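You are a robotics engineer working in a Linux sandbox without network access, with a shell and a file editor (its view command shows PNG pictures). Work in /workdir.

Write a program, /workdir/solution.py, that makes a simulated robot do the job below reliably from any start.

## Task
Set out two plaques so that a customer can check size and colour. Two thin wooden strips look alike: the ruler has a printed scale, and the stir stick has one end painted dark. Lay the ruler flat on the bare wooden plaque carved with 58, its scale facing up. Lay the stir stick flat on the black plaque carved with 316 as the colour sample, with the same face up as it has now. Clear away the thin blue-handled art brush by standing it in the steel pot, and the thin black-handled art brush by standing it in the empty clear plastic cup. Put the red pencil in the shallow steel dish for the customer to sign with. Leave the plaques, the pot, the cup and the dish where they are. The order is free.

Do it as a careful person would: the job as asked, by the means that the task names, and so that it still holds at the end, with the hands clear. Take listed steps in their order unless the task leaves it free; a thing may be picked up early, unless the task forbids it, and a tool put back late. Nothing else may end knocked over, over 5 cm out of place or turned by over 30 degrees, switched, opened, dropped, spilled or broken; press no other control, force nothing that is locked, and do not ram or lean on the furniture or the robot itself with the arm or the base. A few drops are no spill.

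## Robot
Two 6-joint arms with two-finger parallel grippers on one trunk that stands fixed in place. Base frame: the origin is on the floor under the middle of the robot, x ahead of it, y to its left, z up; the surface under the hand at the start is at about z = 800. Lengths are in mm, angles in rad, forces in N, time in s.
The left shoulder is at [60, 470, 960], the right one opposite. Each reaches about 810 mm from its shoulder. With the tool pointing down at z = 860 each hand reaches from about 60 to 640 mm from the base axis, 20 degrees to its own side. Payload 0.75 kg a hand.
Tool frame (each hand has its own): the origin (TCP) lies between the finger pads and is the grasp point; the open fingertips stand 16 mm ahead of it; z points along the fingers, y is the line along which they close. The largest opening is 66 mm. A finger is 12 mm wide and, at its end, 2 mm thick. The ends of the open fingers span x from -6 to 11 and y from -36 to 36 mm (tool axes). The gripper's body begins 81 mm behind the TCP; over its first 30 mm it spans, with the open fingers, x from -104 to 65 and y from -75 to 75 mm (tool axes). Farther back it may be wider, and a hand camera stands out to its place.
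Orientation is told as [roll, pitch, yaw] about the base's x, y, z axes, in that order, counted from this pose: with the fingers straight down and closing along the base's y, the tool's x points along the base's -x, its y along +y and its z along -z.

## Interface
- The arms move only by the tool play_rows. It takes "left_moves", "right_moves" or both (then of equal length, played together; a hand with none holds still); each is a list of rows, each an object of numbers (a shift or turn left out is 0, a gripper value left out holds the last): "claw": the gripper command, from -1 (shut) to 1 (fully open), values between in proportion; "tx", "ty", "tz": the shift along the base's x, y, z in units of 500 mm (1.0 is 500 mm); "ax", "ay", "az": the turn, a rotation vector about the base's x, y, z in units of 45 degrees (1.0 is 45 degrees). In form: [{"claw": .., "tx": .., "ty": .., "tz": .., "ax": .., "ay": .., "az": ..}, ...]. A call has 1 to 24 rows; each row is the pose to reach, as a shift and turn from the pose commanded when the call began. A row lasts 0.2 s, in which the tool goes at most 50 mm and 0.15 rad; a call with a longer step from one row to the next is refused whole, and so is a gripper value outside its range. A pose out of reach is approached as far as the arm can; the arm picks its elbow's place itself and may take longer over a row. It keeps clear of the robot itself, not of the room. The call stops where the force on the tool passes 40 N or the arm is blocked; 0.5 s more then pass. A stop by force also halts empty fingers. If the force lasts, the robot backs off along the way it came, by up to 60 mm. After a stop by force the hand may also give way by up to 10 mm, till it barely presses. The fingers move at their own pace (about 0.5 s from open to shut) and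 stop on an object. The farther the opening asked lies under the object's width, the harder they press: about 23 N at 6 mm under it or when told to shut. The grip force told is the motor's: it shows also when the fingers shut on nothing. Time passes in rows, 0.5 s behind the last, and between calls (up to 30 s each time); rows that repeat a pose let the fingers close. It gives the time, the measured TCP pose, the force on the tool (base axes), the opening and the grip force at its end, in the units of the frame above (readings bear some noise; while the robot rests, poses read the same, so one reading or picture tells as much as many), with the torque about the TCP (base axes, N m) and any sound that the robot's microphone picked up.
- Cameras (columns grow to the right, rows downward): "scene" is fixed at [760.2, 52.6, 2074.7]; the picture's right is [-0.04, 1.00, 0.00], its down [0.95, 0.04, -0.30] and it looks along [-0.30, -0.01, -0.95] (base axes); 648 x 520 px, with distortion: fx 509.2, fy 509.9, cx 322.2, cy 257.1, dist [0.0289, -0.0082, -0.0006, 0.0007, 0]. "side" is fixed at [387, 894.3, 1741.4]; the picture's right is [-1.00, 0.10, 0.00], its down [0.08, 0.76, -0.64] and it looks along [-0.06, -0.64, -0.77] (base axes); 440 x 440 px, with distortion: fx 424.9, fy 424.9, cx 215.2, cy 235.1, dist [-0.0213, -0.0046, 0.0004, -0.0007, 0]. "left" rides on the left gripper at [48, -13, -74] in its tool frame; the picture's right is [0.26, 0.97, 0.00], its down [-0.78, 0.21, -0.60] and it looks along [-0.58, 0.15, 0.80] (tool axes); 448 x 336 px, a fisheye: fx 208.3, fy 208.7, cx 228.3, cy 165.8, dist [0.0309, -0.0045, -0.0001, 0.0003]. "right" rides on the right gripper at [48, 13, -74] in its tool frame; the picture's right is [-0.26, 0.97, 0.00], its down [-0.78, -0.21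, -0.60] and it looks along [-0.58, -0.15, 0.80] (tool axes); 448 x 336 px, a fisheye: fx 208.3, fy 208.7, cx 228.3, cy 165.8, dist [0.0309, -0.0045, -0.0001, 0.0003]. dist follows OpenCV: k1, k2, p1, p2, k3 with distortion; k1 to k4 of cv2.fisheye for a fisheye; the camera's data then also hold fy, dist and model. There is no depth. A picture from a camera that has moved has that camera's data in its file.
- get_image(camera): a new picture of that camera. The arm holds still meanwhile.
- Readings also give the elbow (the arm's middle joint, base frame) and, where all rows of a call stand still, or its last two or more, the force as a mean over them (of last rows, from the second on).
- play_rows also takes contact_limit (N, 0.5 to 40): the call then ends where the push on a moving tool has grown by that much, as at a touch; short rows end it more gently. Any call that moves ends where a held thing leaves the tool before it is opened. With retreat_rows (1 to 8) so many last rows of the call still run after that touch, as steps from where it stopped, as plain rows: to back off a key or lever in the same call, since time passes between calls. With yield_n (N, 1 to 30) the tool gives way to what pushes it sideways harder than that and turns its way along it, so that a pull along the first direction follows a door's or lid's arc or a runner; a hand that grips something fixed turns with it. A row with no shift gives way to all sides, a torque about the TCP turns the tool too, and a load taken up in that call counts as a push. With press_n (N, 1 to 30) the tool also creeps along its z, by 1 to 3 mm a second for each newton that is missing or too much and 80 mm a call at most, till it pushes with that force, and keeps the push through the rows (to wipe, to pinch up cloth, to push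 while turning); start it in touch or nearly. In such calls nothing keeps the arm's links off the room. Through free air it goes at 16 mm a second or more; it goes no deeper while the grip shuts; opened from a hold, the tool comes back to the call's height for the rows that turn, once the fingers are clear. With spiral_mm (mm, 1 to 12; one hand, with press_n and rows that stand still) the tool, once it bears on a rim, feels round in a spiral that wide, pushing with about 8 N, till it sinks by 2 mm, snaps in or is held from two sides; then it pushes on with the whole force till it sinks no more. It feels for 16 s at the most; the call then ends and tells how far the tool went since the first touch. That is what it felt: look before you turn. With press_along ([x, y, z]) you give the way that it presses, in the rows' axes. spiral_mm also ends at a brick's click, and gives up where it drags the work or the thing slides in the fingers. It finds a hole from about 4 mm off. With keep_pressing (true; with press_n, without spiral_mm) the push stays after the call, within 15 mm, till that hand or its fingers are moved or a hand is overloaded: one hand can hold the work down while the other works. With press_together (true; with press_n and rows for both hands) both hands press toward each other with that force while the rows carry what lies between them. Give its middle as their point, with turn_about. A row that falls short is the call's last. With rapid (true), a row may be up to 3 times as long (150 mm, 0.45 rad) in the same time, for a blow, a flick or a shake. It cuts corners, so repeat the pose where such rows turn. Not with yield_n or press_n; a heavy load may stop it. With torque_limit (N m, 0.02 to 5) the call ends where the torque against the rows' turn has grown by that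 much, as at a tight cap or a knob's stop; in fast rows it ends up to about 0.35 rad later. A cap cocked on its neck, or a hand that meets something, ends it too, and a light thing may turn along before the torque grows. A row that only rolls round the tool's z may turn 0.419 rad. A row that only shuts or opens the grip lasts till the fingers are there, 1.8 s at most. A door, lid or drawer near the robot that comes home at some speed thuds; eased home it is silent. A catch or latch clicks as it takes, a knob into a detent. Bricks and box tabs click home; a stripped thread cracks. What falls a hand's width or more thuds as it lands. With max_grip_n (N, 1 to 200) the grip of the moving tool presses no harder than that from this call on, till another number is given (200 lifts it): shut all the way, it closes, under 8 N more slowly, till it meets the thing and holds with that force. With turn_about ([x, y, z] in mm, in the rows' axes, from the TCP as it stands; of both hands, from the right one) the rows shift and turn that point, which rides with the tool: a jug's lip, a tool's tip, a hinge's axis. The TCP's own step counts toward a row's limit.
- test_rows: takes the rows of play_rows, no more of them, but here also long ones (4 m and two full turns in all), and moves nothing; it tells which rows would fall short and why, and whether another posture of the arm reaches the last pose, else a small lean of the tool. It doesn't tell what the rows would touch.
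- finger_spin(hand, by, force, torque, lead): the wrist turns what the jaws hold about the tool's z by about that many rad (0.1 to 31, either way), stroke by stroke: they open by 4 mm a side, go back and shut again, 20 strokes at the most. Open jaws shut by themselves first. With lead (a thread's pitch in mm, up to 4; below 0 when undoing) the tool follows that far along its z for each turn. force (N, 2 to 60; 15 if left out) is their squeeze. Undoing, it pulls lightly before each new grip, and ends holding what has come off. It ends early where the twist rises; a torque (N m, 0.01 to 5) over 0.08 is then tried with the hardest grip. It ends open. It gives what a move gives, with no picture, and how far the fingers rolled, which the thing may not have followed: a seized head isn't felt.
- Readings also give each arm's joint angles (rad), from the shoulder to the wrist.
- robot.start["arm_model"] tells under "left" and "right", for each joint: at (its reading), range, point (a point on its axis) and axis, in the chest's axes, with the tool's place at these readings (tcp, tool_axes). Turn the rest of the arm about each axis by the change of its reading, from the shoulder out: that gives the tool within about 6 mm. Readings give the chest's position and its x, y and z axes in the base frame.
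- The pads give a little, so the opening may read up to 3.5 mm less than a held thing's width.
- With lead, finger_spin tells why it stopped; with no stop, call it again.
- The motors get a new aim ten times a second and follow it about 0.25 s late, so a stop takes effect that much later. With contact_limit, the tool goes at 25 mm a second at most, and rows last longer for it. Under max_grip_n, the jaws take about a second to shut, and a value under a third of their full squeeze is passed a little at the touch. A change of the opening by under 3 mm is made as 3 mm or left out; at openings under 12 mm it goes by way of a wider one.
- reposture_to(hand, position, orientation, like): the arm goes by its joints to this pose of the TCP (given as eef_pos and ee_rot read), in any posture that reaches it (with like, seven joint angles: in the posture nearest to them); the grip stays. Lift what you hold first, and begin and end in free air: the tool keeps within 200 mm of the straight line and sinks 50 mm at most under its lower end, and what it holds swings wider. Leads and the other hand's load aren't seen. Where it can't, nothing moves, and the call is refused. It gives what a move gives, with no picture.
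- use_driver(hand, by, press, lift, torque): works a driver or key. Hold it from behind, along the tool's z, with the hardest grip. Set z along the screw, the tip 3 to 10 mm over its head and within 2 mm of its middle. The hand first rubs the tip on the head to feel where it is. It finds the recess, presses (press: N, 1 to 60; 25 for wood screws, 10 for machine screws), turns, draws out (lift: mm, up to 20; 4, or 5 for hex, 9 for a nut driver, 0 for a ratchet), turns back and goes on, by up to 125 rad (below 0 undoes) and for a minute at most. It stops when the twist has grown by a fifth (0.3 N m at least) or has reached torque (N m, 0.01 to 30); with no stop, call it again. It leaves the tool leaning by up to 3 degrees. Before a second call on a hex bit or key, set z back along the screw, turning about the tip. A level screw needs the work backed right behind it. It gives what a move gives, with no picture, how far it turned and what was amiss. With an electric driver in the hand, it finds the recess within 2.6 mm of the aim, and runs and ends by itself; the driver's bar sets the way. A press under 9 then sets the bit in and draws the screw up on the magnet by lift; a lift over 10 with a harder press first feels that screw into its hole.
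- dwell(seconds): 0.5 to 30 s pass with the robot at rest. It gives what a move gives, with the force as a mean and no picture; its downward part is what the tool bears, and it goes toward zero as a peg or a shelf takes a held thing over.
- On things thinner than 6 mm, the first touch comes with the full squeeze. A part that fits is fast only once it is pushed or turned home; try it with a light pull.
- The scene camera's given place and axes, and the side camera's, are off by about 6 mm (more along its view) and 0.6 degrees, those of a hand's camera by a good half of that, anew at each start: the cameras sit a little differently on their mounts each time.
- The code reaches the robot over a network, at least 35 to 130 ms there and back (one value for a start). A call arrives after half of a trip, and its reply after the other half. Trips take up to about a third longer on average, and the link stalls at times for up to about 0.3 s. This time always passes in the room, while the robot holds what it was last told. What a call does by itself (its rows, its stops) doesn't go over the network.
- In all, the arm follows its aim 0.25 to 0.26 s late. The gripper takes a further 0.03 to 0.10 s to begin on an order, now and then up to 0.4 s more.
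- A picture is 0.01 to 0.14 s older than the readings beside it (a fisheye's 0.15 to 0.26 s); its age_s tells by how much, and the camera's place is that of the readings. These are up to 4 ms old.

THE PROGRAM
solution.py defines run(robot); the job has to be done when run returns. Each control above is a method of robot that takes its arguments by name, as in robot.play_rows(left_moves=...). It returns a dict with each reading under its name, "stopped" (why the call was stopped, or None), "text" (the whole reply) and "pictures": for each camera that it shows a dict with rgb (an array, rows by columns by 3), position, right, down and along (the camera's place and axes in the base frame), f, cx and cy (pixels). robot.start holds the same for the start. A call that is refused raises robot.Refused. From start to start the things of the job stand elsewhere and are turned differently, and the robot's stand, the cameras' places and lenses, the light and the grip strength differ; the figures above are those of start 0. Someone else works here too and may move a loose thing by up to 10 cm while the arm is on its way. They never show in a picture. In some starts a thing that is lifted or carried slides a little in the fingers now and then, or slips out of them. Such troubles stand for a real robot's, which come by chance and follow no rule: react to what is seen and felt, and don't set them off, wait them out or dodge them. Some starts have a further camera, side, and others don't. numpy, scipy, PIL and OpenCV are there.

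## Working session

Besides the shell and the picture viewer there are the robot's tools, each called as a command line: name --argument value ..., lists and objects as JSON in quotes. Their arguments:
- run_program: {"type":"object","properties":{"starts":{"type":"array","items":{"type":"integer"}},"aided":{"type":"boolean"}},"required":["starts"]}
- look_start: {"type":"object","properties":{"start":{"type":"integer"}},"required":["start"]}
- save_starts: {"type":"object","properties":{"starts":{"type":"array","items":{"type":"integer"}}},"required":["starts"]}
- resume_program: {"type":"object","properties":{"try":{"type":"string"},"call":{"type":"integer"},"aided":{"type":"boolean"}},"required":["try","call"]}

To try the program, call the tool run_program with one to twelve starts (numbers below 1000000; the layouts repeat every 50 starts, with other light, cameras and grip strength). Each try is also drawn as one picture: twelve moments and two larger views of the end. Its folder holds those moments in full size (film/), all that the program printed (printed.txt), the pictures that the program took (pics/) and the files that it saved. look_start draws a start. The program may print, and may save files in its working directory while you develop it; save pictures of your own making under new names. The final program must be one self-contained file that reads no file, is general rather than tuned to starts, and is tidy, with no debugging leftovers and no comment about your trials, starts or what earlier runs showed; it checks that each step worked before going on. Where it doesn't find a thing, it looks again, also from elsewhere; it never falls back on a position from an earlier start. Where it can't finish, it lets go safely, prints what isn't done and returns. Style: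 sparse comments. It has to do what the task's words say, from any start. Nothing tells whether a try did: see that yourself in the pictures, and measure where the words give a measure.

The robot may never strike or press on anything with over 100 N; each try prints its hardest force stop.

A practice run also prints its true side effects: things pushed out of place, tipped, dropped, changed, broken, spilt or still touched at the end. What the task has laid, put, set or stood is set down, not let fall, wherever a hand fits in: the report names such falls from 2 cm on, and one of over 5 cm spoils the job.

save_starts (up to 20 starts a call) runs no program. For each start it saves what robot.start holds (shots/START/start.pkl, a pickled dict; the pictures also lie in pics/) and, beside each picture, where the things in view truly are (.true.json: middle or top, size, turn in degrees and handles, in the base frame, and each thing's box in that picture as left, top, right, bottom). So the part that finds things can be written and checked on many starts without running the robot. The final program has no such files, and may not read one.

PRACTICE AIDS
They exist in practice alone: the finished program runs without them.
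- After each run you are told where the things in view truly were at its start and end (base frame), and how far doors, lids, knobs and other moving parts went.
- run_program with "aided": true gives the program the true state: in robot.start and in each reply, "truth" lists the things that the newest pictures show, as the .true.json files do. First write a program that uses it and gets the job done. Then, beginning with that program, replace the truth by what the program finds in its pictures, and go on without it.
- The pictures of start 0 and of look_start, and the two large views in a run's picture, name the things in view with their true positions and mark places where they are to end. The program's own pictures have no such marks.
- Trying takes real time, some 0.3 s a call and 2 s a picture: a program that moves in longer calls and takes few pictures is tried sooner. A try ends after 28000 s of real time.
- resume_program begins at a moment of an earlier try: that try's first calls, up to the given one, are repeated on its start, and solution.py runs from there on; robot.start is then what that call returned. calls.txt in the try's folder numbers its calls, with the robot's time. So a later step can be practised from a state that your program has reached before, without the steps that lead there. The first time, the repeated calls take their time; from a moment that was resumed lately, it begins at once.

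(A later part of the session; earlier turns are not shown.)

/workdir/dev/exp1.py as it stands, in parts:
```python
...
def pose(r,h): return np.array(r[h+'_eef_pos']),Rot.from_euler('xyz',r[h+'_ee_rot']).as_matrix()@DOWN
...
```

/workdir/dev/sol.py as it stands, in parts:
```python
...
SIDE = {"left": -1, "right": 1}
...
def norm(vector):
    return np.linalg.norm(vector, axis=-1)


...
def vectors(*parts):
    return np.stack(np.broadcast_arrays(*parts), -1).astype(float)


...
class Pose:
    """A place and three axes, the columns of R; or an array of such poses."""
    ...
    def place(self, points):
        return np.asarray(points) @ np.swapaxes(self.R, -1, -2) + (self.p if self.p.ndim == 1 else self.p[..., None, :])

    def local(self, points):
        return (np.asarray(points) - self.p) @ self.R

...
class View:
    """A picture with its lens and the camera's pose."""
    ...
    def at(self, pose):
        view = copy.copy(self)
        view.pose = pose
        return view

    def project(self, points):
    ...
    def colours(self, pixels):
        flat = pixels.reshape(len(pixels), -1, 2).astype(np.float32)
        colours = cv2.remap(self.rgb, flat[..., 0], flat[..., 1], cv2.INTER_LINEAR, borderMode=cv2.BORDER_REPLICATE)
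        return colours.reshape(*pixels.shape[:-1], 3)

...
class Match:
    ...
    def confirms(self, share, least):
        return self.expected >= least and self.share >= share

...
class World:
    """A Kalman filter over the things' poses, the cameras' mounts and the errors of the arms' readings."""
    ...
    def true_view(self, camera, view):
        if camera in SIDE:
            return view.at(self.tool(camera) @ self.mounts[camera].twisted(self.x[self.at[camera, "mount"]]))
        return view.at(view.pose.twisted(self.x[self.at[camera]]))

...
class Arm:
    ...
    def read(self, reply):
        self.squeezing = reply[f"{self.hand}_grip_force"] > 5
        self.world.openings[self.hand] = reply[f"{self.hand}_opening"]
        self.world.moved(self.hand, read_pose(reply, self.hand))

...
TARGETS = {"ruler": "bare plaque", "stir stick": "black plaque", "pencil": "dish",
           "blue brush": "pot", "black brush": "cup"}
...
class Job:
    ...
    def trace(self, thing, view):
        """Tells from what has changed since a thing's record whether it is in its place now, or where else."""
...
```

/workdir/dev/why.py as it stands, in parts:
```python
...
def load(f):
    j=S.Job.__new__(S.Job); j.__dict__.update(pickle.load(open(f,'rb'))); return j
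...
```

View /workdir/view/h.png

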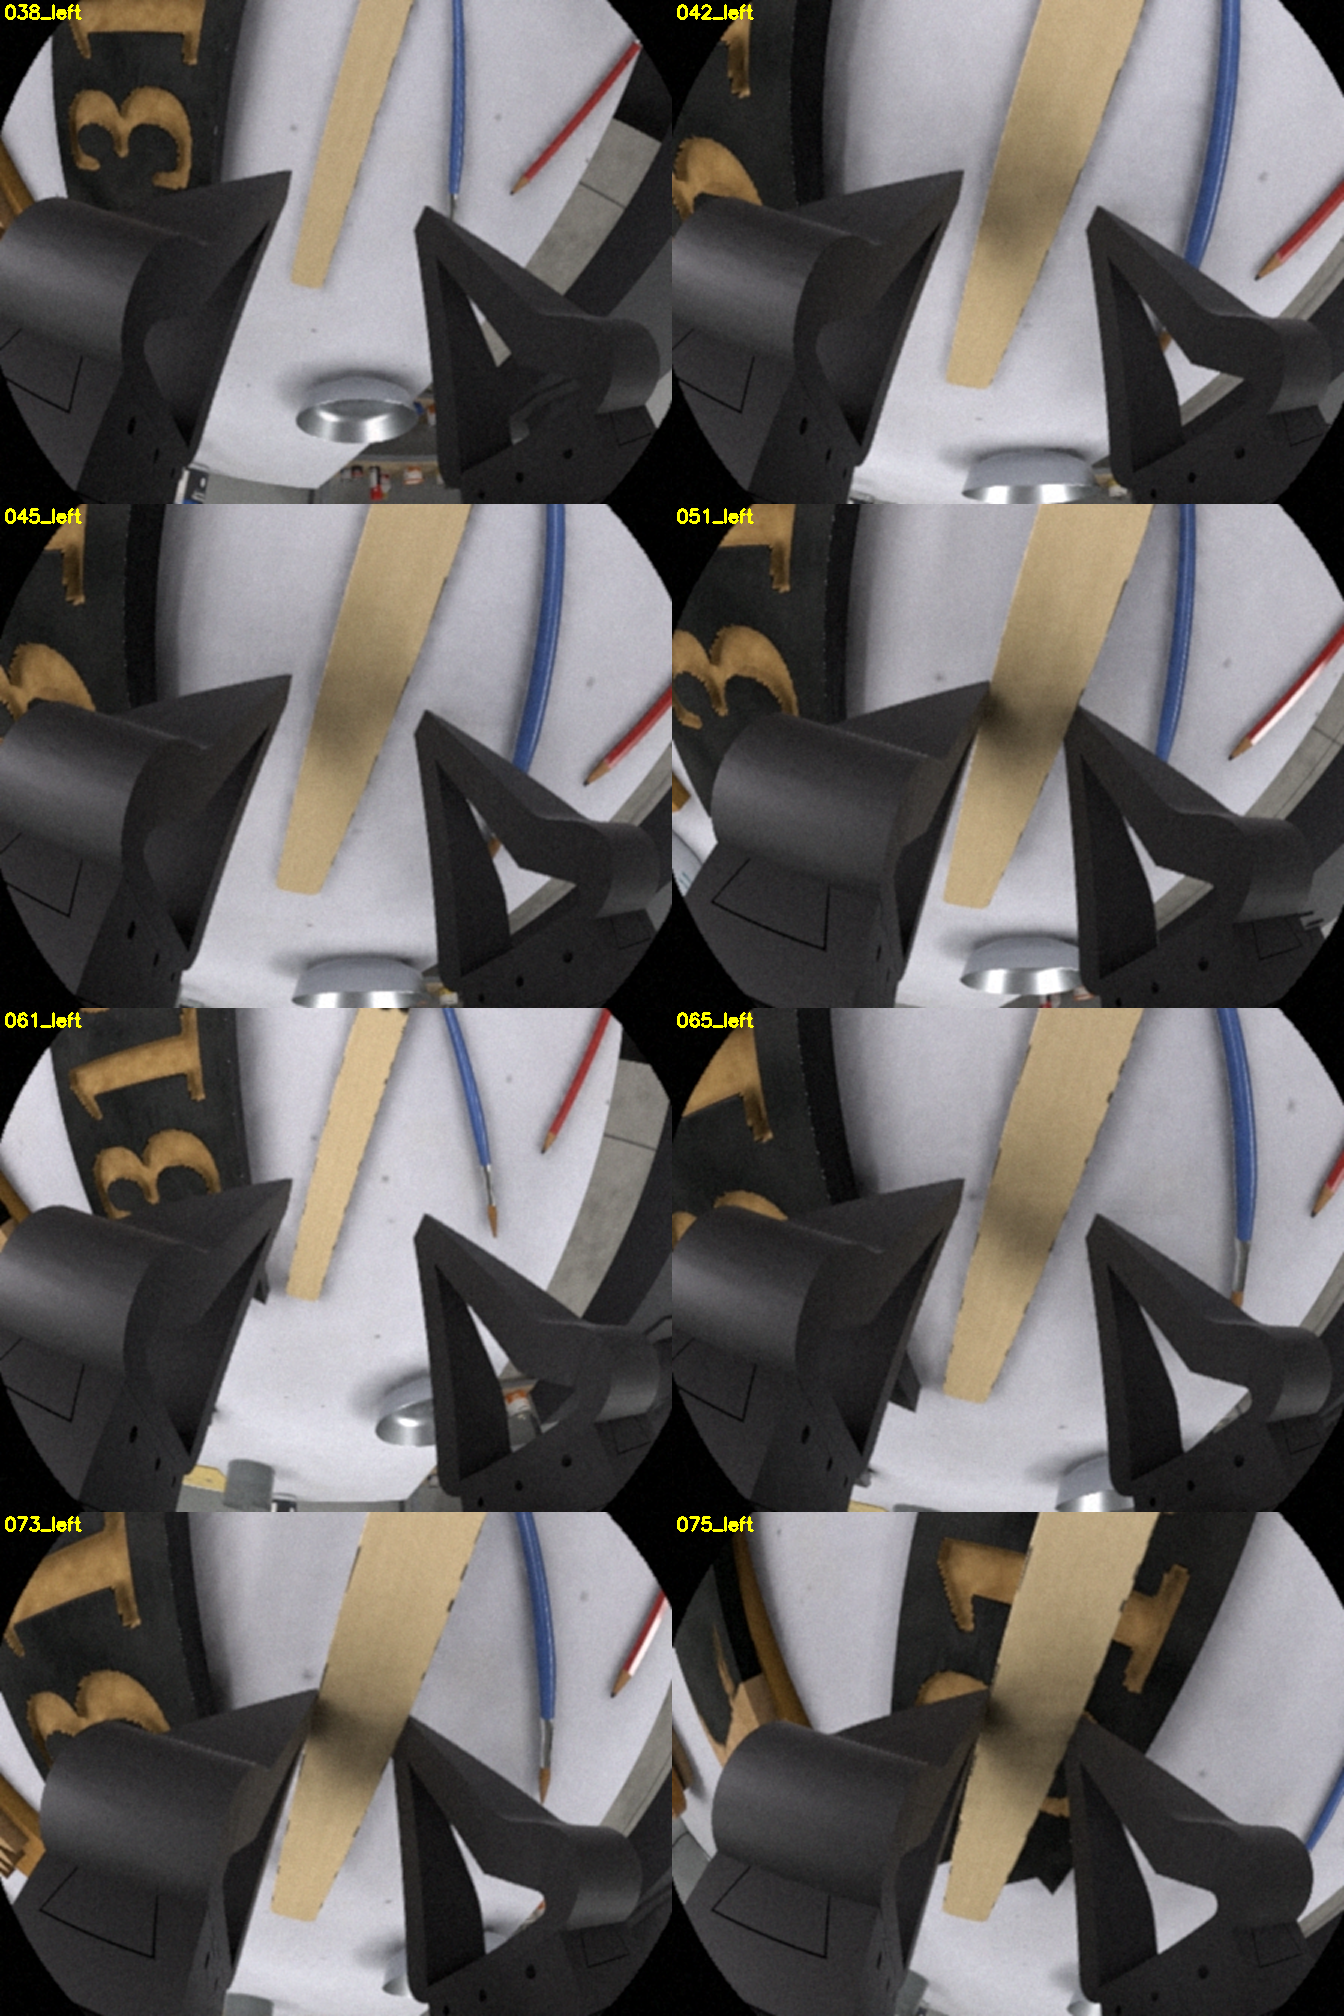

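```bash
cd /workdir; cp solution.py /tmp/solution_049.py; cat dev/trace.py; cat dev/replay.py; cat dev/build.py; cat dev/ed.py; ls dev; cat runs/049_start3000/pics/065_left.json
```

```text
# ======== development tracing
import pickle, time, traceback
np.set_printoptions(linewidth=250, suppress=True, precision=1)
_LOG, _CALLS, _STATE = [], [], {}
_TN = {'pot': 'brush pot', 'cup': 'mixing cup', 'dish': 'steel parts dish', 'blue brush': 'art brush', 'black brush': 'art brush'}
def _log(*a): _LOG.append(f"[{len(_CALLS)}] " + ' '.join(map(str, a)))
class _Proxy:
    def __init__(s, r): s._r = r; s.start = r.start; s.Refused = r.Refused
    def __getattr__(s, n):
        def f(**k):
            r = getattr(s._r, n)(**k); _CALLS.append((n, k, r)); _STATE['r'] = r
            if n == 'play_rows':
                _STATE['move'] = r
                for l in r['text'].split('\n'):
                    if 'reach' in l or not l.startswith(('clock', 'left', 'right', 'chest', 'truth', 'taken', 'stops so far')) and l.strip(): _log('TEXT', l[:300])
                if 'press_n' in k:
                    h = 'left' if 'left_moves' in k else 'right'; _log(' press', r[h + '_eef_pos'], r[h + '_force'], r[h + '_opening'], r['clock'])
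            return r
        return f
def _truth(t):
    T = [x for x in _STATE.get('r', {}).get('truth', []) if x['name'] == _TN.get(t.name, t.name)]
    return min(T, key=lambda x: norm(np.array(x['centre']) - t.pose.p), default=None)
def _wrap(cls, name, after=None, before=None):
    old = getattr(cls, name)
    def new(s, *a, **k):
        if before: before(s, *a, **k)
        r = old(s, *a, **k)
        if after: after(s, r, *a, **k)
        return r
    setattr(cls, name, new)
def _b_look(w, cam, v, *a, **k): _STATE['tool'] = {h: w.tool(h) for h in SIDE}
def _a_look(w, r, cam, v, *a, **k):
    o = ''
    for h in SIDE:
        if h == cam:
            d = _STATE['tool'][h].twist_to(w.tool(h)); o += f" d{h[0]} {d[:3]}{np.degrees(d[3:])}"
        t = w.held[h]
        if t and h == cam:
            g = w.x[w.at[h, 'grip']]; o += f" grip {g[:3]}{np.degrees(g[3:])}"; x = _truth(t)
            if x: o += f" est-true {t.pose.place([0, 0, t.height / 2]) - x['centre']} tilt {np.degrees(np.arcsin(t.pose.R[2, 0])):.0f}/{x['tilt']} yaw {np.degrees(np.arctan2(t.pose.R[1, 0], t.pose.R[0, 0])):.0f}/{x['yaw']}"
    _log('look', cam, ' '.join(f"{(n if isinstance(n, str) else 'e').replace(' ', '')[:7]}:{x.found:.0f}/{x.expected:.0f}" for n, x in sorted(r.items(), key=lambda i: i[0] if isinstance(i[0], str) else i[0][0] + 'e') if x.expected and n[1] != 'sides'), o)
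    if 'search' in _STATE and r:
        s, (off, firm) = _STATE['search']; im = cv2.resize(v.rgb.astype(np.uint8), None, fx=2, fy=2, interpolation=cv2.INTER_CUBIC)
        for u, a in zip(s.pixels, firm * (np.abs(off) < 1.6 * s.noise)): cv2.circle(im, tuple(((u + .5) * 2 - .5).round().astype(int).tolist()), 1, (0, 255, 0) if a > .3 else (255, 0, 0), -1)
        _STATE.setdefault('ims', {})[len(_CALLS)] = cv2.imencode('.jpg', im[..., ::-1])[1]
_wrap(World, 'look', _a_look, _b_look)
_wrap(World, 'align', lambda w, r, h, v: _log('ALIGN', h, h in w.aligned, w.x[w.at[h, 'mount']][:3]))
_wrap(EdgeSearch, 'nearest_edges', lambda s, r, *a: _STATE.update(search=(s, r)))
def _a_follow(a, r, poses, *x, **k):
    d = poses[-1].twist_to(a.tool); m = _STATE['move']
    _log(' move', a.hand[0], 'P' if k.get('push') else '', poses[-1].p.round(), 'err', d[:3], np.degrees(d[3:]), 'F', m[a.hand + '_force'], 'o', a.opening, 't', m['clock'])
_wrap(Arm, 'follow', _a_follow)
_wrap(Arm, 'touch', lambda a, r, p: _log(' touched', p.twist_to(a.tool)[:3]))
_wrap(Arm, 'set_opening', lambda a, r, o, *x, **k: _log(' jaws', o, '->', a.opening, _STATE['move'][a.hand + '_grip_force'], a.tool.p, _STATE['move']['text'][-90:].replace('\n', ' ') if 'ound' in _STATE['move']['text'] else ''))
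def _show(p):
    g = p.grasp
    return f"{p.thing.name}>{p.target.name} {p.hand} cost {p.cost:.0f} spot {g.place(FINGERTIP)[0]:.0f} pitch {np.degrees(np.arcsin(g.R[0, 2])):.0f} lean {g.R[1, 2]:.2f} flip {int(g.R[0, 0] > 0)} goal {p.goal and p.goal.p} {p.means}"
_wrap(Job, 'pick', before=lambda j, p, *a: _log('PICK', _show(p)))
_wrap(Job, 'deliver', before=lambda j, p: _log('DELIVER', _show(p)))
_wrap(Job, 'drag', before=lambda j, p: _log('DRAG', _show(p), p.entry))
_wrap(Slab, 'shows_print', lambda t, r, *a: _log('PRINT', r))
_wrap(TopView, 'long_things', lambda t, r, *a: r and _log('FOUND', {k: np.round(v, 2).tolist() for k, v in r.items()}))
_wrap(TopView, 'vessel', lambda t, r, v, *a: _log('FOUND', v.name, np.round(r, 2).tolist()))
_wrap(View, 'changes', lambda v, r, e, p: p.shape[1] < 100 and _STATE.setdefault('shares', []).append(f"{r.mean(-1).max():.2f}"))
_wrap(World, 'seat', lambda w, r, t, p: _log('SEAT', t.name, r.p[2].round(1), np.degrees(turn_of(r.R))))
def _a_survey(j, r, *a, **k):
    o = []
    for t in j.things.values():
        x = t.pose and _truth(t)
        if x: o.append(f"{t.name[:7]}{'*' * t.settled} {(t.pose.p[:2] - x['centre'][:2]).round()}")
        elif not t.pose: o.append(t.name + ' LOST')
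    _log('SURVEY', ' '.join(o), 'shares', *_STATE.pop('shares', []))
_wrap(Job, 'survey', _a_survey)
_init = Setback.__init__
def _sb(s, *a): _init(s, *a); _log('SETBACK', *a)
Setback.__init__ = _sb
_run = run
def run(robot):
    t0 = time.process_time()
    try:
        _run(_Proxy(robot))
    except Exception:
        _log(traceback.format_exc()); print(traceback.format_exc())
    finally:
        _log('cpu', time.process_time() - t0)
        open('log.txt', 'w').write('\n'.join(_LOG) + '\n')
        pickle.dump((robot.start, _CALLS, _STATE.get('ims')), open('calls.pkl', 'wb'))
"""Runs the present program against recorded replies for as long as they fit (open loop)."""
import pickle,sys,os,subprocess
subprocess.run([sys.executable,'build.py','trace.py'])
import importlib.util
spec=importlib.util.spec_from_file_location('solution','/workdir/solution.py'); S=importlib.util.module_from_spec(spec); sys.modules['solution']=S; spec.loader.exec_module(S)
st,calls,_=pickle.load(open('/workdir/runs/'+sys.argv[1]+'/calls.pkl','rb'))
class R:
    start=st; i=0
    class Refused(Exception): pass
    def __getattr__(s,n):
        def f(**k):
            m,kk,r=calls[R.i]
            if m!=n or (n=='get_image' and kk!=k): raise KeyError(f'diverged at {R.i+1}: {n} vs {m}')
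            R.i+=1; return r
        return f
os.makedirs('/workdir/runs/replay',exist_ok=True); os.chdir('/workdir/runs/replay'); S.run(R())
import glob,sys
def text(upto='z',extra=None):
    s=''.join(open(f).read() for f in sorted(glob.glob('/workdir/src/*.py')) if f.split('/')[-1][0]<=upto)
    return s+(open(extra).read() if extra else '')
if __name__=='__main__':
    s=text('z',sys.argv[1] if len(sys.argv)>1 else None).rstrip()+'\n'
    open('/workdir/solution.py','w').write(s); open('/workdir/dev/sol.py','w').write(text())
def edit(p,*pairs):
    p='/workdir/src/'+p; s=open(p).read()
    for a,b in zip(pairs[::2],pairs[1::2]):
        if isinstance(a,tuple): a=s[s.index(a[0]):s.index(a[1])]
        assert s.count(a)==1,a; s=s.replace(a,b)
    open(p,'w').write(s)
al.py
al2.py
boot.pkl
boot.py
build.py
c1.py
c2.py
c3.py
c4.py
ch.py
ed.py
ends.py
ev.py
exp1.py
exp10.py
exp2.py
exp3.py
exp4.py
exp5.py
exp6.py
exp7.py
exp8.py
exp9.py
faces.py
faces2.py
faces3.py
faces_s.py
fing.py
fing2.py
firsts.pkl
firsts.py
fit2.py
fitpost.py
fr.py
fz.py
gr.py
grab.py
held.py
held2.py
hy.py
inplace.py
laststate.py
lo.py
lo2.py
load2.py
lying.py
m.py
margins.py
mc.py
mc2.py
mont.py
moves.py
mv.py
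mv2.py
mv3.py
occl.py
ok.py
onpl.py
onpl2.py
onpl3.py
ortho.py
pcrop.py
pdir.py
pdir2.py
pert.py
pert2.py
piv.py
piv2.py
piv3.py
plat.py
post.pkl
post2.pkl
ppat.py
prof.py
replay.py
sagr.py
shapes.py
shapes2.py
slips.py
snap.py
snap2.py
sol.py
src_old
t2.py
t3.py
te.py
tplan.py
tr.py
trace.py
truth.py
tsearch.py
tturn.py
tw.py
tw2.py
tw3.py
v1.py
v2.py
way.py
why.py
{"position": [489.7, 176.9, 905.2], "right": [-0.9967, -0.0713, 0.0387], "down": [-0.0387, 0.8368, 0.5463], "along": [-0.0713, 0.543, -0.8368], "f": 208.3, "cx": 228.3, "cy": 165.8, "fy": 208.7, "dist": [0.0309, -0.0045, -0.0001, 0.0003], "model": "fisheye", "age_s": 0.236}
```

```bash
cd /workdir; sed -n 1520,1545p solution.py; sed -n 925,940p solution.py; grep -l "stir stick slipped" runs/*/printed.txt | wc -l; grep -l "stir stick slipped" runs/*/printed.txt | sed 's/.printed.txt//' | tr '\n' ' '; echo; grep -l "scale down" runs/*/printed.txt | tr '\n' ' '; ls runs | wc -l; df -h . | tail -1
```

```text
    def __init__(self, robot):
        self.robot = robot
        views = {hand: View(robot.start["pictures"][hand]) for hand in SIDE}
        self.world = World({hand: read_pose(robot.start, hand).inverse() @ view.pose for hand, view in views.items()})
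        self.things = self.world.things
        self.targets = {self.things[name]: self.things[target] for name, target in TARGETS.items()}
        self.arms = {hand: Arm(robot, self.world, hand) for hand in SIDE}
        self.planner = Planner(self.world)
        self.top = None
        self.records, self.taken_at = {}, {}
        self.practised, self.in_place, self.handled, self.regripped, self.sought = (set() for _ in range(5))
        for hand, view in views.items():
            self.world.align(hand, view)

    # ------------------------------------------------------------ looking

    def picture(self, camera):
        view = View(self.robot.get_image(camera=camera)["pictures"][camera])
        if camera in SIDE:
            self.world.moved(camera, view.pose @ self.world.mounts[camera].inverse())
        return view

    def look(self, camera):
        return self.world.look(camera, self.picture(camera))

    def find(self, things, camera, view, top, shown, least=0.35):
        if camera in SIDE:
            tool, held = self.tool(camera), owners == getattr(self.held[camera], "name", "")
            fixed = ~held & (owners != "fingers")
            J -= (twist_rows(tool.p) * fixed[:, None]) @ self.error_rows(camera, self.joints(camera))
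            J[:, self.at[camera, "grip"]] = twist_rows(tool.p, tool.R) * held[:, None]
            J[:, self.at[camera, "mount"]] = -twist_rows(view.pose.p, tool.R)
        else:
            J[:, self.at[camera]] = -twist_rows(view.pose.p)
        pixels = pixels + normal * (J[:, self.at["fringe"]] @ self.x[self.at["fringe"]])[:, None]
        return EdgeSearch(view, edges, owners, pixels, normal, along, J, norm(pull))

    def align(self, hand, view):
        """Fits the camera's mount to the fingertips alone; it stays in doubt until their whole outline is found."""
        doubt = self.P.copy()
        self.aligned.add(hand)
        if not self.fit(hand, view, [])["fingers"].confirms(0.9, 10):
23
runs/009_start10 runs/009_start17 runs/010_start17 runs/012_start34 runs/012_start35 runs/014_start50 runs/021_start86 runs/021_start87 runs/022_start126 runs/026_start169 runs/027_start150 runs/031_start171 runs/035_start200 runs/036_start218 runs/036_start220 runs/038_start45 runs/039_start91 runs/039_start92 runs/044_start320 runs/046_start2018 runs/048_start3033 runs/048_start3036 runs/049_start3000 
runs/026_start151/printed.txt runs/026_start162/printed.txt runs/026_start169/printed.txt runs/031_start166/printed.txt runs/032_start166/printed.txt 335
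/dev/vda        252G   21G   62G  25% /
```

```bash
cd /workdir/dev; for f in faces.py faces_s.py faces3.py tturn.py; do echo "## $f"; cat $f; done; ls ../runs/*/calls.pkl | wc -l; ls -d ../runs/0[34]*/ | wc -l; ls -la ../view | tail -40
```

```text
## faces.py
"""Replays runs and stores the rectified top face of the ruler at each look from a hand."""
import pickle,sys,os,importlib.util,numpy as np
class Stop(BaseException): pass
for run in sys.argv[1:]:
    d='/workdir/runs/'+run
    spec=importlib.util.spec_from_file_location('solution',d+'/solution.py'); S=importlib.util.module_from_spec(spec); sys.modules['solution']=S; spec.loader.exec_module(S)
    st,calls,_=pickle.load(open(d+'/calls.pkl','rb')); out=[]
    full=run in ('023_start128','025_start152','025_start154')
    class R:
        start=st; i=0
        class Refused(Exception): pass
        def __getattr__(s,n):
            def f(**k):
                m,kk,r=calls[R.i]
                if m!=n or (not full and 'press_n' in k and out): raise Stop
                R.i+=1; return r
            return f
    old=S.World.look
    def look(w,cam,v):
        r=old(w,cam,v); t=w.things['ruler']
        if cam!='scene' and t.pose and not t.settled and not w.held[cam] and r['ruler'].confirms(.6,20):
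            tv=w.true_view(cam,v); tr=[x for x in calls[R.i-1][2].get('truth',[]) if x['name']=='ruler']
            out.append(dict(run=run,call=R.i,pic=calls[R.i-1][2]['pictures'][cam],cam=(tv.pose.p,tv.pose.R),pose=(t.pose.p,t.pose.R),tool=(w.tool(cam).p,w.tool(cam).R),opening=w.openings[cam],tilt=tr[0]['tilt'] if tr else None))
        return r
    S.World.look=look
    os.chdir('/workdir/runs/replay')
    try: S.run(R())
    except Stop: pass
    pickle.dump(out,open(d+'/faces.pkl','wb'))
## faces_s.py
"""Replays runs and stores the rectified top face of the ruler at each look from a hand."""
import pickle,sys,os,importlib.util,numpy as np
class Stop(BaseException): pass
for run in sys.argv[1:]:
    d='/workdir/runs/'+run
    spec=importlib.util.spec_from_file_location('solution',d+'/solution.py'); S=importlib.util.module_from_spec(spec); sys.modules['solution']=S; spec.loader.exec_module(S)
    st,calls,_=pickle.load(open(d+'/calls.pkl','rb')); out=[]
    full=True
    class R:
        start=st; i=0
        class Refused(Exception): pass
        def __getattr__(s,n):
            def f(**k):
                m,kk,r=calls[R.i]
                if m!=n or S._STATE.get('done'): raise Stop
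                R.i+=1; return r
            return f
    old=S.World.look
    def look(w,cam,v):
        r=old(w,cam,v); t=w.things['stir stick']
        if cam!='scene' and t.pose and not t.settled and not w.held[cam] and r['stir stick'].confirms(.6,20):
            tv=w.true_view(cam,v); tr=[x for x in calls[R.i-1][2].get('truth',[]) if x['name']=='stir stick']
            out.append(dict(run=run,call=R.i,pic=calls[R.i-1][2]['pictures'][cam],cam=(tv.pose.p,tv.pose.R),pose=(t.pose.p,t.pose.R),tool=(w.tool(cam).p,w.tool(cam).R),opening=w.openings[cam],tilt=tr[0]['tilt'] if tr else None))
        if t.settled: S._STATE['done']=1
        return r
    S.World.look=look
    os.chdir('/workdir/runs/replay')
    try: S.run(R())
    except Stop: pass
    pickle.dump(out,open(d+'/faces_s.pkl','wb'))
## faces3.py
import pickle,glob
from sol import *
ims=[]
for f in sorted(glob.glob('/workdir/runs/*/faces_s.pkl')):
    for s in pickle.load(open(f,'rb')):
        v=View(s['pic']).at(Pose(*s['cam'])); P=Pose(*s['pose']); tool=Pose(*s['tool'])
        h=tool.p[2]-816
        if h>40 or norm(tool.p[:2]-P.p[:2])>60: continue
        x,y=np.meshgrid(np.arange(-150,150,0.25),np.arange(-18,18.1,0.25))
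        g=np.ascontiguousarray(v.colours(v.project(P.place(vectors(x,y,4).reshape(-1,3)).reshape(*x.shape,3))).astype(np.uint8)[...,::-1])
        cv2.putText(g,f"{s['run']} {s['call']} {s['tilt']}",(4,20),0,.6,(0,0,255),2); ims.append(g)
cv2.imwrite('/workdir/view/h.png',np.vstack(ims[:11]))
## tturn.py
from tplan import *
for s in map(int,sys.argv[1:]) if len(sys.argv)>1 else range(40):
    w=truth_world(s); pl=Planner(w); top=TopView(View(load(s)['pictures']['scene'])); o=[]; t0=time.time()
    for n in ('ruler','stir stick','pencil','blue brush','black brush'):
        top.bare|=w.things[n].distance(top.points(TABLE))<25
    x=top.GRID[...,0]; b=top.border(0); top.bare|=(x>(b[0][0] if b else 250))&(x<420)&(np.abs(top.GRID[...,1])<560)
    for n in ('stir stick','pencil','blue brush','black brush'):
        th=w.things[n]; tn=TARGETS[n]; p=pl.plan(th,w.things[tn],top)
        if p and p.target.name=='table': th.pose=p.target.pose; p=pl.plan(th,w.things[tn],top)
        if p: th.pose=p.target.pose@p.goal; th.settled=True
    t0=time.time()
    n='ruler'; th=w.things[n]; th.overturned=True; home=th.pose
    for k in range(2):
        if k: tg=w.things[TARGETS[n]].pose; w.put(th,[*tg.p[:2],tg.yaw],Pose([0,0,819],np.eye(3)))
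        p=pl.plan(th,w.things[TARGETS[n]],top)
        o.append('NONE' if not p else f"{p.hand[0]} {p.means} {p.cost:.0f}"+(f" {p.target.pose.p[:2]}" if p.means=='carry' else ''))
    print(s,' | '.join(o),f'{time.time()-t0:.1f}s',flush=True)
237
168
total 55128
drwxr-xr-x 2 agent agent    4096 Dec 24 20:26 .
drwxr-xr-x 9 agent agent    4096 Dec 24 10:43 ..
-rw-r--r-- 1 agent agent 1426633 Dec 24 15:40 a.png
-rw-r--r-- 1 agent agent  644234 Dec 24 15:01 b.png
-rw-r--r-- 1 agent agent  644089 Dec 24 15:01 c.png
-rw-r--r-- 1 agent agent 3262267 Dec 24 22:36 ends.png
-rw-r--r-- 1 agent agent 1654789 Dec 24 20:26 ends_a.png
-rw-r--r-- 1 agent agent 1594740 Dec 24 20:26 ends_b.png
-rw-r--r-- 1 agent agent 3724579 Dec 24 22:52 h.png
-rw-r--r-- 1 agent agent  477964 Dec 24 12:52 h1.png
-rw-r--r-- 1 agent agent 2975527 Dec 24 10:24 m0.png
-rw-r--r-- 1 agent agent 3049330 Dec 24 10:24 m12.png
-rw-r--r-- 1 agent agent 2899546 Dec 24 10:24 m18.png
-rw-r--r-- 1 agent agent 2876575 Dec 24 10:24 m24.png
-rw-r--r-- 1 agent agent 2930428 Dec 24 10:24 m30.png
-rw-r--r-- 1 agent agent 1921306 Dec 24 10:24 m36.png
-rw-r--r-- 1 agent agent 3025468 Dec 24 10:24 m6.png
-rw-r--r-- 1 agent agent 4059277 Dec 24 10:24 o0.png
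-rw-r--r-- 1 agent agent 3986505 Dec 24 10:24 o16.png
-rw-r--r-- 1 agent agent 4115962 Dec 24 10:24 o24.png
-rw-r--r-- 1 agent agent 3768395 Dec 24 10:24 o32.png
-rw-r--r-- 1 agent agent 4103481 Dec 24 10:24 o8.png
-rw-r--r-- 1 agent agent 1254246 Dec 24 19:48 s220.png
-rw-r--r-- 1 agent agent 1992824 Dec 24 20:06 s45.png
```

```bash
cd /workdir/dev; python build.py trace.py; echo built
```

```text
built
```

run_program --starts '[3000]' --aided true

```text
start 3000: the program ran to its end; ended at 202 s after 130 calls; force stops 0; side effects: none; picture: runs/050_start3000/film.png
truly, at the start (base frame, mm): ruler middle [437.0, -365.0, 801.0], turned -98.0 degrees; bare plaque middle [672.0, -346.0, 809.0], turned -94.0 degrees; stir stick middle [470.0, 190.0, 802.0], turned -90.0 degrees; black plaque middle [610.0, 160.0, 809.0], turned -90.0 degrees; art brush middle [410.0, 179.0, 805.0], turned 110.0 degrees; brush pot middle [466.0, -4.0, 852.0], turned 87.0 degrees; art brush middle [333.0, -352.0, 805.0], turned -101.0 degrees; mixing cup middle [348.0, -134.0, 843.0], turned -67.0 degrees; pencil middle [320.0, 133.0, 804.0], turned 72.0 degrees; steel parts dish middle [372.0, 522.0, 820.0], turned 50.0 degrees
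truly, at the end (base frame, mm): ruler middle [661.0, -351.0, 821.0], turned -94.0 degrees; bare plaque middle [672.0, -346.0, 809.0], turned -94.0 degrees; stir stick middle [602.0, 176.0, 821.0], turned -90.0 degrees; black plaque middle [610.0, 160.0, 809.0], turned -90.0 degrees; art brush middle [491.0, -11.0, 899.0], turned -16.0 degrees; brush pot middle [466.0, -4.0, 852.0], turned 87.0 degrees; art brush middle [359.0, -173.0, 890.0], turned -72.0 degrees; mixing cup middle [348.0, -134.0, 843.0], turned -67.0 degrees; pencil middle [352.0, 556.0, 834.0], turned 121.0 degrees; steel parts dish middle [372.0, 522.0, 820.0], turned 50.0 degrees
truly, parts that move: right table drawer slides from 0 (shut) to 320 (open) mm: 0 at the start, 0 to 0 on the way, 0 at the end; middle table drawer slides from 0 (shut) to 320 (open) mm: 0 at the start, 0 to 0 on the way, 0 at the end
```

```bash
cd /workdir/dev; cat > resume.py <<'E'
exec(open('/workdir/dev/trace.py').read()) if False else None
E
cat trace.py > resume.py; cat >> resume.py <<'E'
_run2 = run
def run(robot):
    pics = dict(robot.start.get('pictures') or {})
    for h in SIDE:
        if h not in pics: pics[h] = robot.get_image(camera=h)['pictures'][h]
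    class Q:
        Refused = robot.Refused
        start = {**robot.start, **robot.dwell(seconds=0.5), 'pictures': pics}
        def __getattr__(s, n): return getattr(robot, n)
    job_targets = dict(TARGETS)
    for k in list(TARGETS):
        if k != 'stir stick': del TARGETS[k]
    _run2(Q())
E
python build.py resume.py
```

```text
(no output)
```

resume_program --try "049_start3000" --call 46 --aided true

```text
start 3000: the program ran to its end; ended at 113 s after 29 calls; force stops 0; side effects: stir stick tipped; picture: runs/051_start3000/film.png
truly, at the start (base frame, mm): ruler middle [437.0, -365.0, 801.0], turned -98.0 degrees; bare plaque middle [672.0, -346.0, 809.0], turned -94.0 degrees; stir stick middle [470.0, 190.0, 802.0], turned -90.0 degrees; black plaque middle [610.0, 160.0, 809.0], turned -90.0 degrees; art brush middle [410.0, 179.0, 805.0], turned 110.0 degrees; brush pot middle [466.0, -4.0, 852.0], turned 87.0 degrees; art brush middle [333.0, -352.0, 805.0], turned -101.0 degrees; mixing cup middle [348.0, -134.0, 843.0], turned -67.0 degrees; pencil middle [320.0, 133.0, 804.0], turned 72.0 degrees; steel parts dish middle [372.0, 522.0, 820.0], turned 50.0 degrees
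truly, at the end (base frame, mm): ruler middle [660.0, -350.0, 821.0], turned -94.0 degrees; bare plaque middle [672.0, -346.0, 809.0], turned -94.0 degrees; stir stick middle [599.0, 154.0, 821.0], turned -90.0 degrees; black plaque middle [608.0, 161.0, 809.0], turned -90.0 degrees; art brush middle [403.0, 180.0, 804.0], turned 110.0 degrees; brush pot middle [466.0, -4.0, 852.0], turned 87.0 degrees; art brush middle [333.0, -352.0, 805.0], turned -101.0 degrees; mixing cup middle [348.0, -134.0, 843.0], turned -67.0 degrees; pencil middle [320.0, 133.0, 804.0], turned 72.0 degrees; steel parts dish middle [372.0, 522.0, 820.0], turned 50.0 degrees
truly, parts that move: right table drawer slides from 0 (shut) to 320 (open) mm: 0 at the start, 0 to 0 on the way, 0 at the end; middle table drawer slides from 0 (shut) to 320 (open) mm: 0 at the start, 0 to 0 on the way, 0 at the end
```

```bash
cd /workdir/dev; export OMP_NUM_THREADS=1; cat > sfaces.py <<'E'
"""Replays runs and stores each hand view of the stir stick (lying or held) with the fitted poses."""
import pickle,sys,os,importlib.util,numpy as np
class Stop(BaseException): pass
for run in sys.argv[1:]:
    d='/workdir/runs/'+run
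    if os.path.exists(d+'/sf.pkl') or not os.path.exists(d+'/calls.pkl'): continue
    spec=importlib.util.spec_from_file_location('solution',d+'/solution.py'); S=importlib.util.module_from_spec(spec); sys.modules['solution']=S; spec.loader.exec_module(S)
    st,calls,_=pickle.load(open(d+'/calls.pkl','rb')); out=[]
    class R:
        start=st; i=0
        class Refused(Exception): pass
        def __getattr__(s,n):
            def f(**k):
                if R.i>=len(calls): raise Stop
                m,kk,r=calls[R.i]
                if m!=n or S._STATE.get('done'): raise Stop
                R.i+=1; return r
            return f
    old=S.World.look
    def look(w,cam,v):
        r=old(w,cam,v); t=w.things['stir stick']
        if cam!='scene' and t.pose and not t.settled and w.held[cam] in (None,t) and r['stir stick'].confirms(.6,12):
            tv=w.true_view(cam,v); tr=[x for x in calls[R.i-1][2].get('truth',[]) if x['name']=='stir stick']
            if out and out[-1]['call']==R.i: out.pop()
            out.append(dict(run=run,call=R.i,hand=cam,pic=calls[R.i-1][2]['pictures'][cam],cam=(tv.pose.p,tv.pose.R),pose=(t.pose.p,t.pose.R),tool=(w.tool(cam).p,w.tool(cam).R),opening=w.openings[cam],held=w.held[cam] is t,truth=tr[0] if tr else None))
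        if t.settled: S._STATE['done']=1
        return r
    S.World.look=look
    os.chdir('/workdir/runs/replay')
    try: getattr(S,'_run2',S.run)(R()) if 'job_targets' not in open(d+'/solution.py').read() else ([S.TARGETS.pop(k) for k in list(S.TARGETS) if k!='stir stick'],S._run2(R()))
    except Stop: pass
    pickle.dump(out,open(d+'/sf.pkl','wb'))
E
cat > sshow.py <<'E'
import pickle,glob,sys
from sol import *
def samples(pats):
    for p in pats:
        for f in sorted(glob.glob(f'/workdir/runs/{p}/sf.pkl')):
            for s in pickle.load(open(f,'rb')):
                s['v']=View(s['pic']).at(Pose(*s['cam'])); s['P']=Pose(*s['pose']); s['T']=Pose(*s['tool']); yield s
if __name__=='__main__':
    ims=[]
    for s in samples(sys.argv[2:]):
        v,P,tool=s['v'],s['P'],s['T']
        h=P.local(tool.p)
        if h[2]>float(sys.argv[1]) or norm(h[:2])>80: continue
        x,y=np.meshgrid(np.arange(-155,155,0.25),np.arange(18,-18.1,-0.25))
        g=np.ascontiguousarray(v.colours(v.project(P.place(vectors(x,y,4).reshape(-1,3)).reshape(*x.shape,3))).astype(np.uint8)[...,::-1])
        cv2.putText(g,f"{s['run']} {s['call']} {s['hand']} held={s['held']} cam {P.local(v.pose.p).round()} {s['truth'] and s['truth'].get('tilt')}",(4,80),0,.5,(0,0,255),1); ims.append(g)
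    print(len(ims)); cv2.imwrite('/workdir/view/h.png',np.vstack(ims[:13]))
E
python sfaces.py 050_start3000 051_start3000; python sshow.py 140 050_start3000 051_start3000
```

```text
9
```

View /workdir/view/h.png

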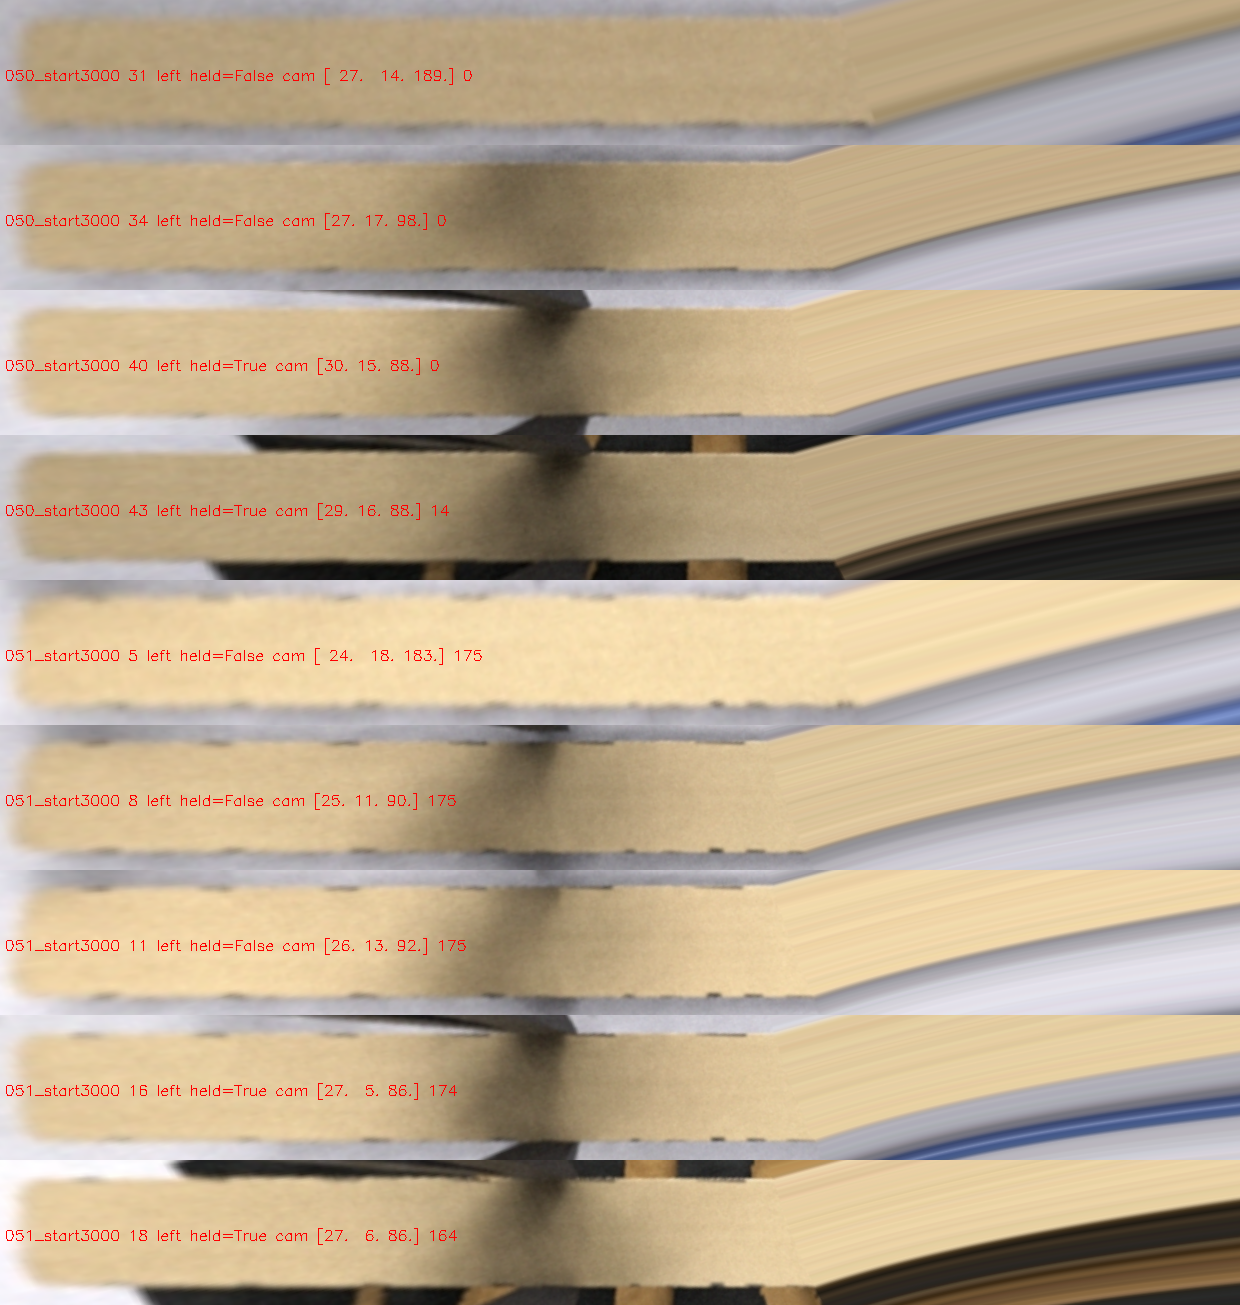

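```bash
cd /workdir/dev; export OMP_NUM_THREADS=1; R=$(cd ../runs; ls -d 038_* 04[0-7]_* 039_* 036_* 035_*); echo $R | wc -w; (echo $R | tr ' ' '\n' | awk 'NR%2' | xargs python sfaces.py >/tmp/a.log 2>&1 &  echo $R | tr ' ' '\n' | awk 'NR%2==0' | xargs python sfaces.py > /tmp/b.log 2>&1; wait); ls ../runs/*/sf.pkl | wc -l; tail -3 /tmp/a.log /tmp/b.log
```

```text
105
51tail: option used in invalid context -- 3
```

```bash
tail -n 8 /tmp/a.log; tail -n 8 /tmp/b.log
```

```text
Trying again: the ruler is not where it was.
Trying again: the ruler is not where it was.
Trying again: the stir stick slipped out of the fingers.
Trying again: the stir stick slipped out of the fingers.
Trying again: the ruler slipped out of the fingers.
Trying again: the ruler slipped out of the fingers.
Trying again: the ruler is not where it was.
Trying again: the ruler is not where it was.
Trying again: the ruler is not where it was.
Trying again: the ruler slipped out of the fingers.
Trying again: the ruler slipped out of the fingers.
Trying again: the stir stick slipped out of the fingers.
```

```bash
cd /workdir/runs; for d in 038_* 04[0-7]_* 039_* 036_* 035_*; do [ -f $d/sf.pkl ] || echo -n "$d:$(ls $d | tr '\n' ',') "; done | cut -c1-1500; cd ../dev; export OMP_NUM_THREADS=1; cat > sshow2.py <<'E'
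from sshow import *
ims=[]; last={}
for s in samples(sys.argv[1:]):
    v,P,tool=s['v'],s['P'],s['T']; h=P.local(tool.p)
    if h[2]>36 or norm(h[:2])>130 or s['held']: continue
    last[s['run']]=s
for s in last.values():
    v,P=s['v'],s['P']
    x,y=np.meshgrid(np.arange(-100,66,0.25),np.r_[np.arange(17,9,-0.25),np.arange(-9,-17,-0.25)])
    g=np.ascontiguousarray(v.colours(v.project(P.place(vectors(x,y,4).reshape(-1,3)).reshape(*x.shape,3))).astype(np.uint8)[...,::-1])
    cv2.putText(g,f"{s['run']} {s['call']} {s['hand']} cam {P.local(v.pose.p).round()}",(4,36),0,.4,(0,0,255),1); ims.append(g)
print(len(ims)); ims=ims[:44]; ims+=[ims[0]*0]*(len(ims)%2); cv2.imwrite('/workdir/view/h.png',np.vstack([np.hstack(ims[i:i+2]) for i in range(0,len(ims),2)]))
E
python sshow2.py '04*' '03*'
```

```text
038_start40:calls.txt,film,film.png,pics,printed.txt,solution.py, 038_start41:calls.txt,film,film.png,pics,printed.txt,solution.py, 038_start42:calls.txt,film,film.png,pics,printed.txt,solution.py, 038_start43:calls.txt,film,film.png,pics,printed.txt,solution.py, 038_start44:calls.txt,film,film.png,pics,printed.txt,solution.py, 038_start45:calls.txt,film,film.png,pics,printed.txt,solution.py, 038_start46:calls.txt,film,film.png,pics,printed.txt,solution.py, 038_start47:calls.txt,film,film.png,pics,printed.txt,solution.py, 038_start48:calls.txt,film,film.png,pics,printed.txt,solution.py, 038_start49:calls.txt,film,film.png,pics,printed.txt,solution.py, 040_start1000:calls.txt,film,film.png,pics,printed.txt,solution.py, 040_start1005:calls.txt,film,film.png,pics,printed.txt,solution.py, 040_start1011:calls.txt,film,film.png,pics,printed.txt,solution.py, 040_start1016:calls.txt,film,film.png,pics,printed.txt,solution.py, 040_start1021:calls.txt,film,film.png,pics,printed.txt,solution.py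, 040_start1028:calls.txt,film,film.png,pics,printed.txt,solution.py, 040_start1034:calls.txt,film,film.png,pics,printed.txt,solution.py, 040_start1039:calls.txt,film,film.png,pics,printed.txt,solution.py, 040_start1042:calls.txt,film,film.png,pics,printed.txt,solution.py, 040_start1045:calls.txt,film,film.png,pics,printed.txt,solution.py, 039_start237:calls.txt,film,film.png,pics,printed.txt,solution.py, 039_start238:calls.txt,film,film.png,pics,printed.txt,solution.py, 039_start90:calls.txt,film
49
```

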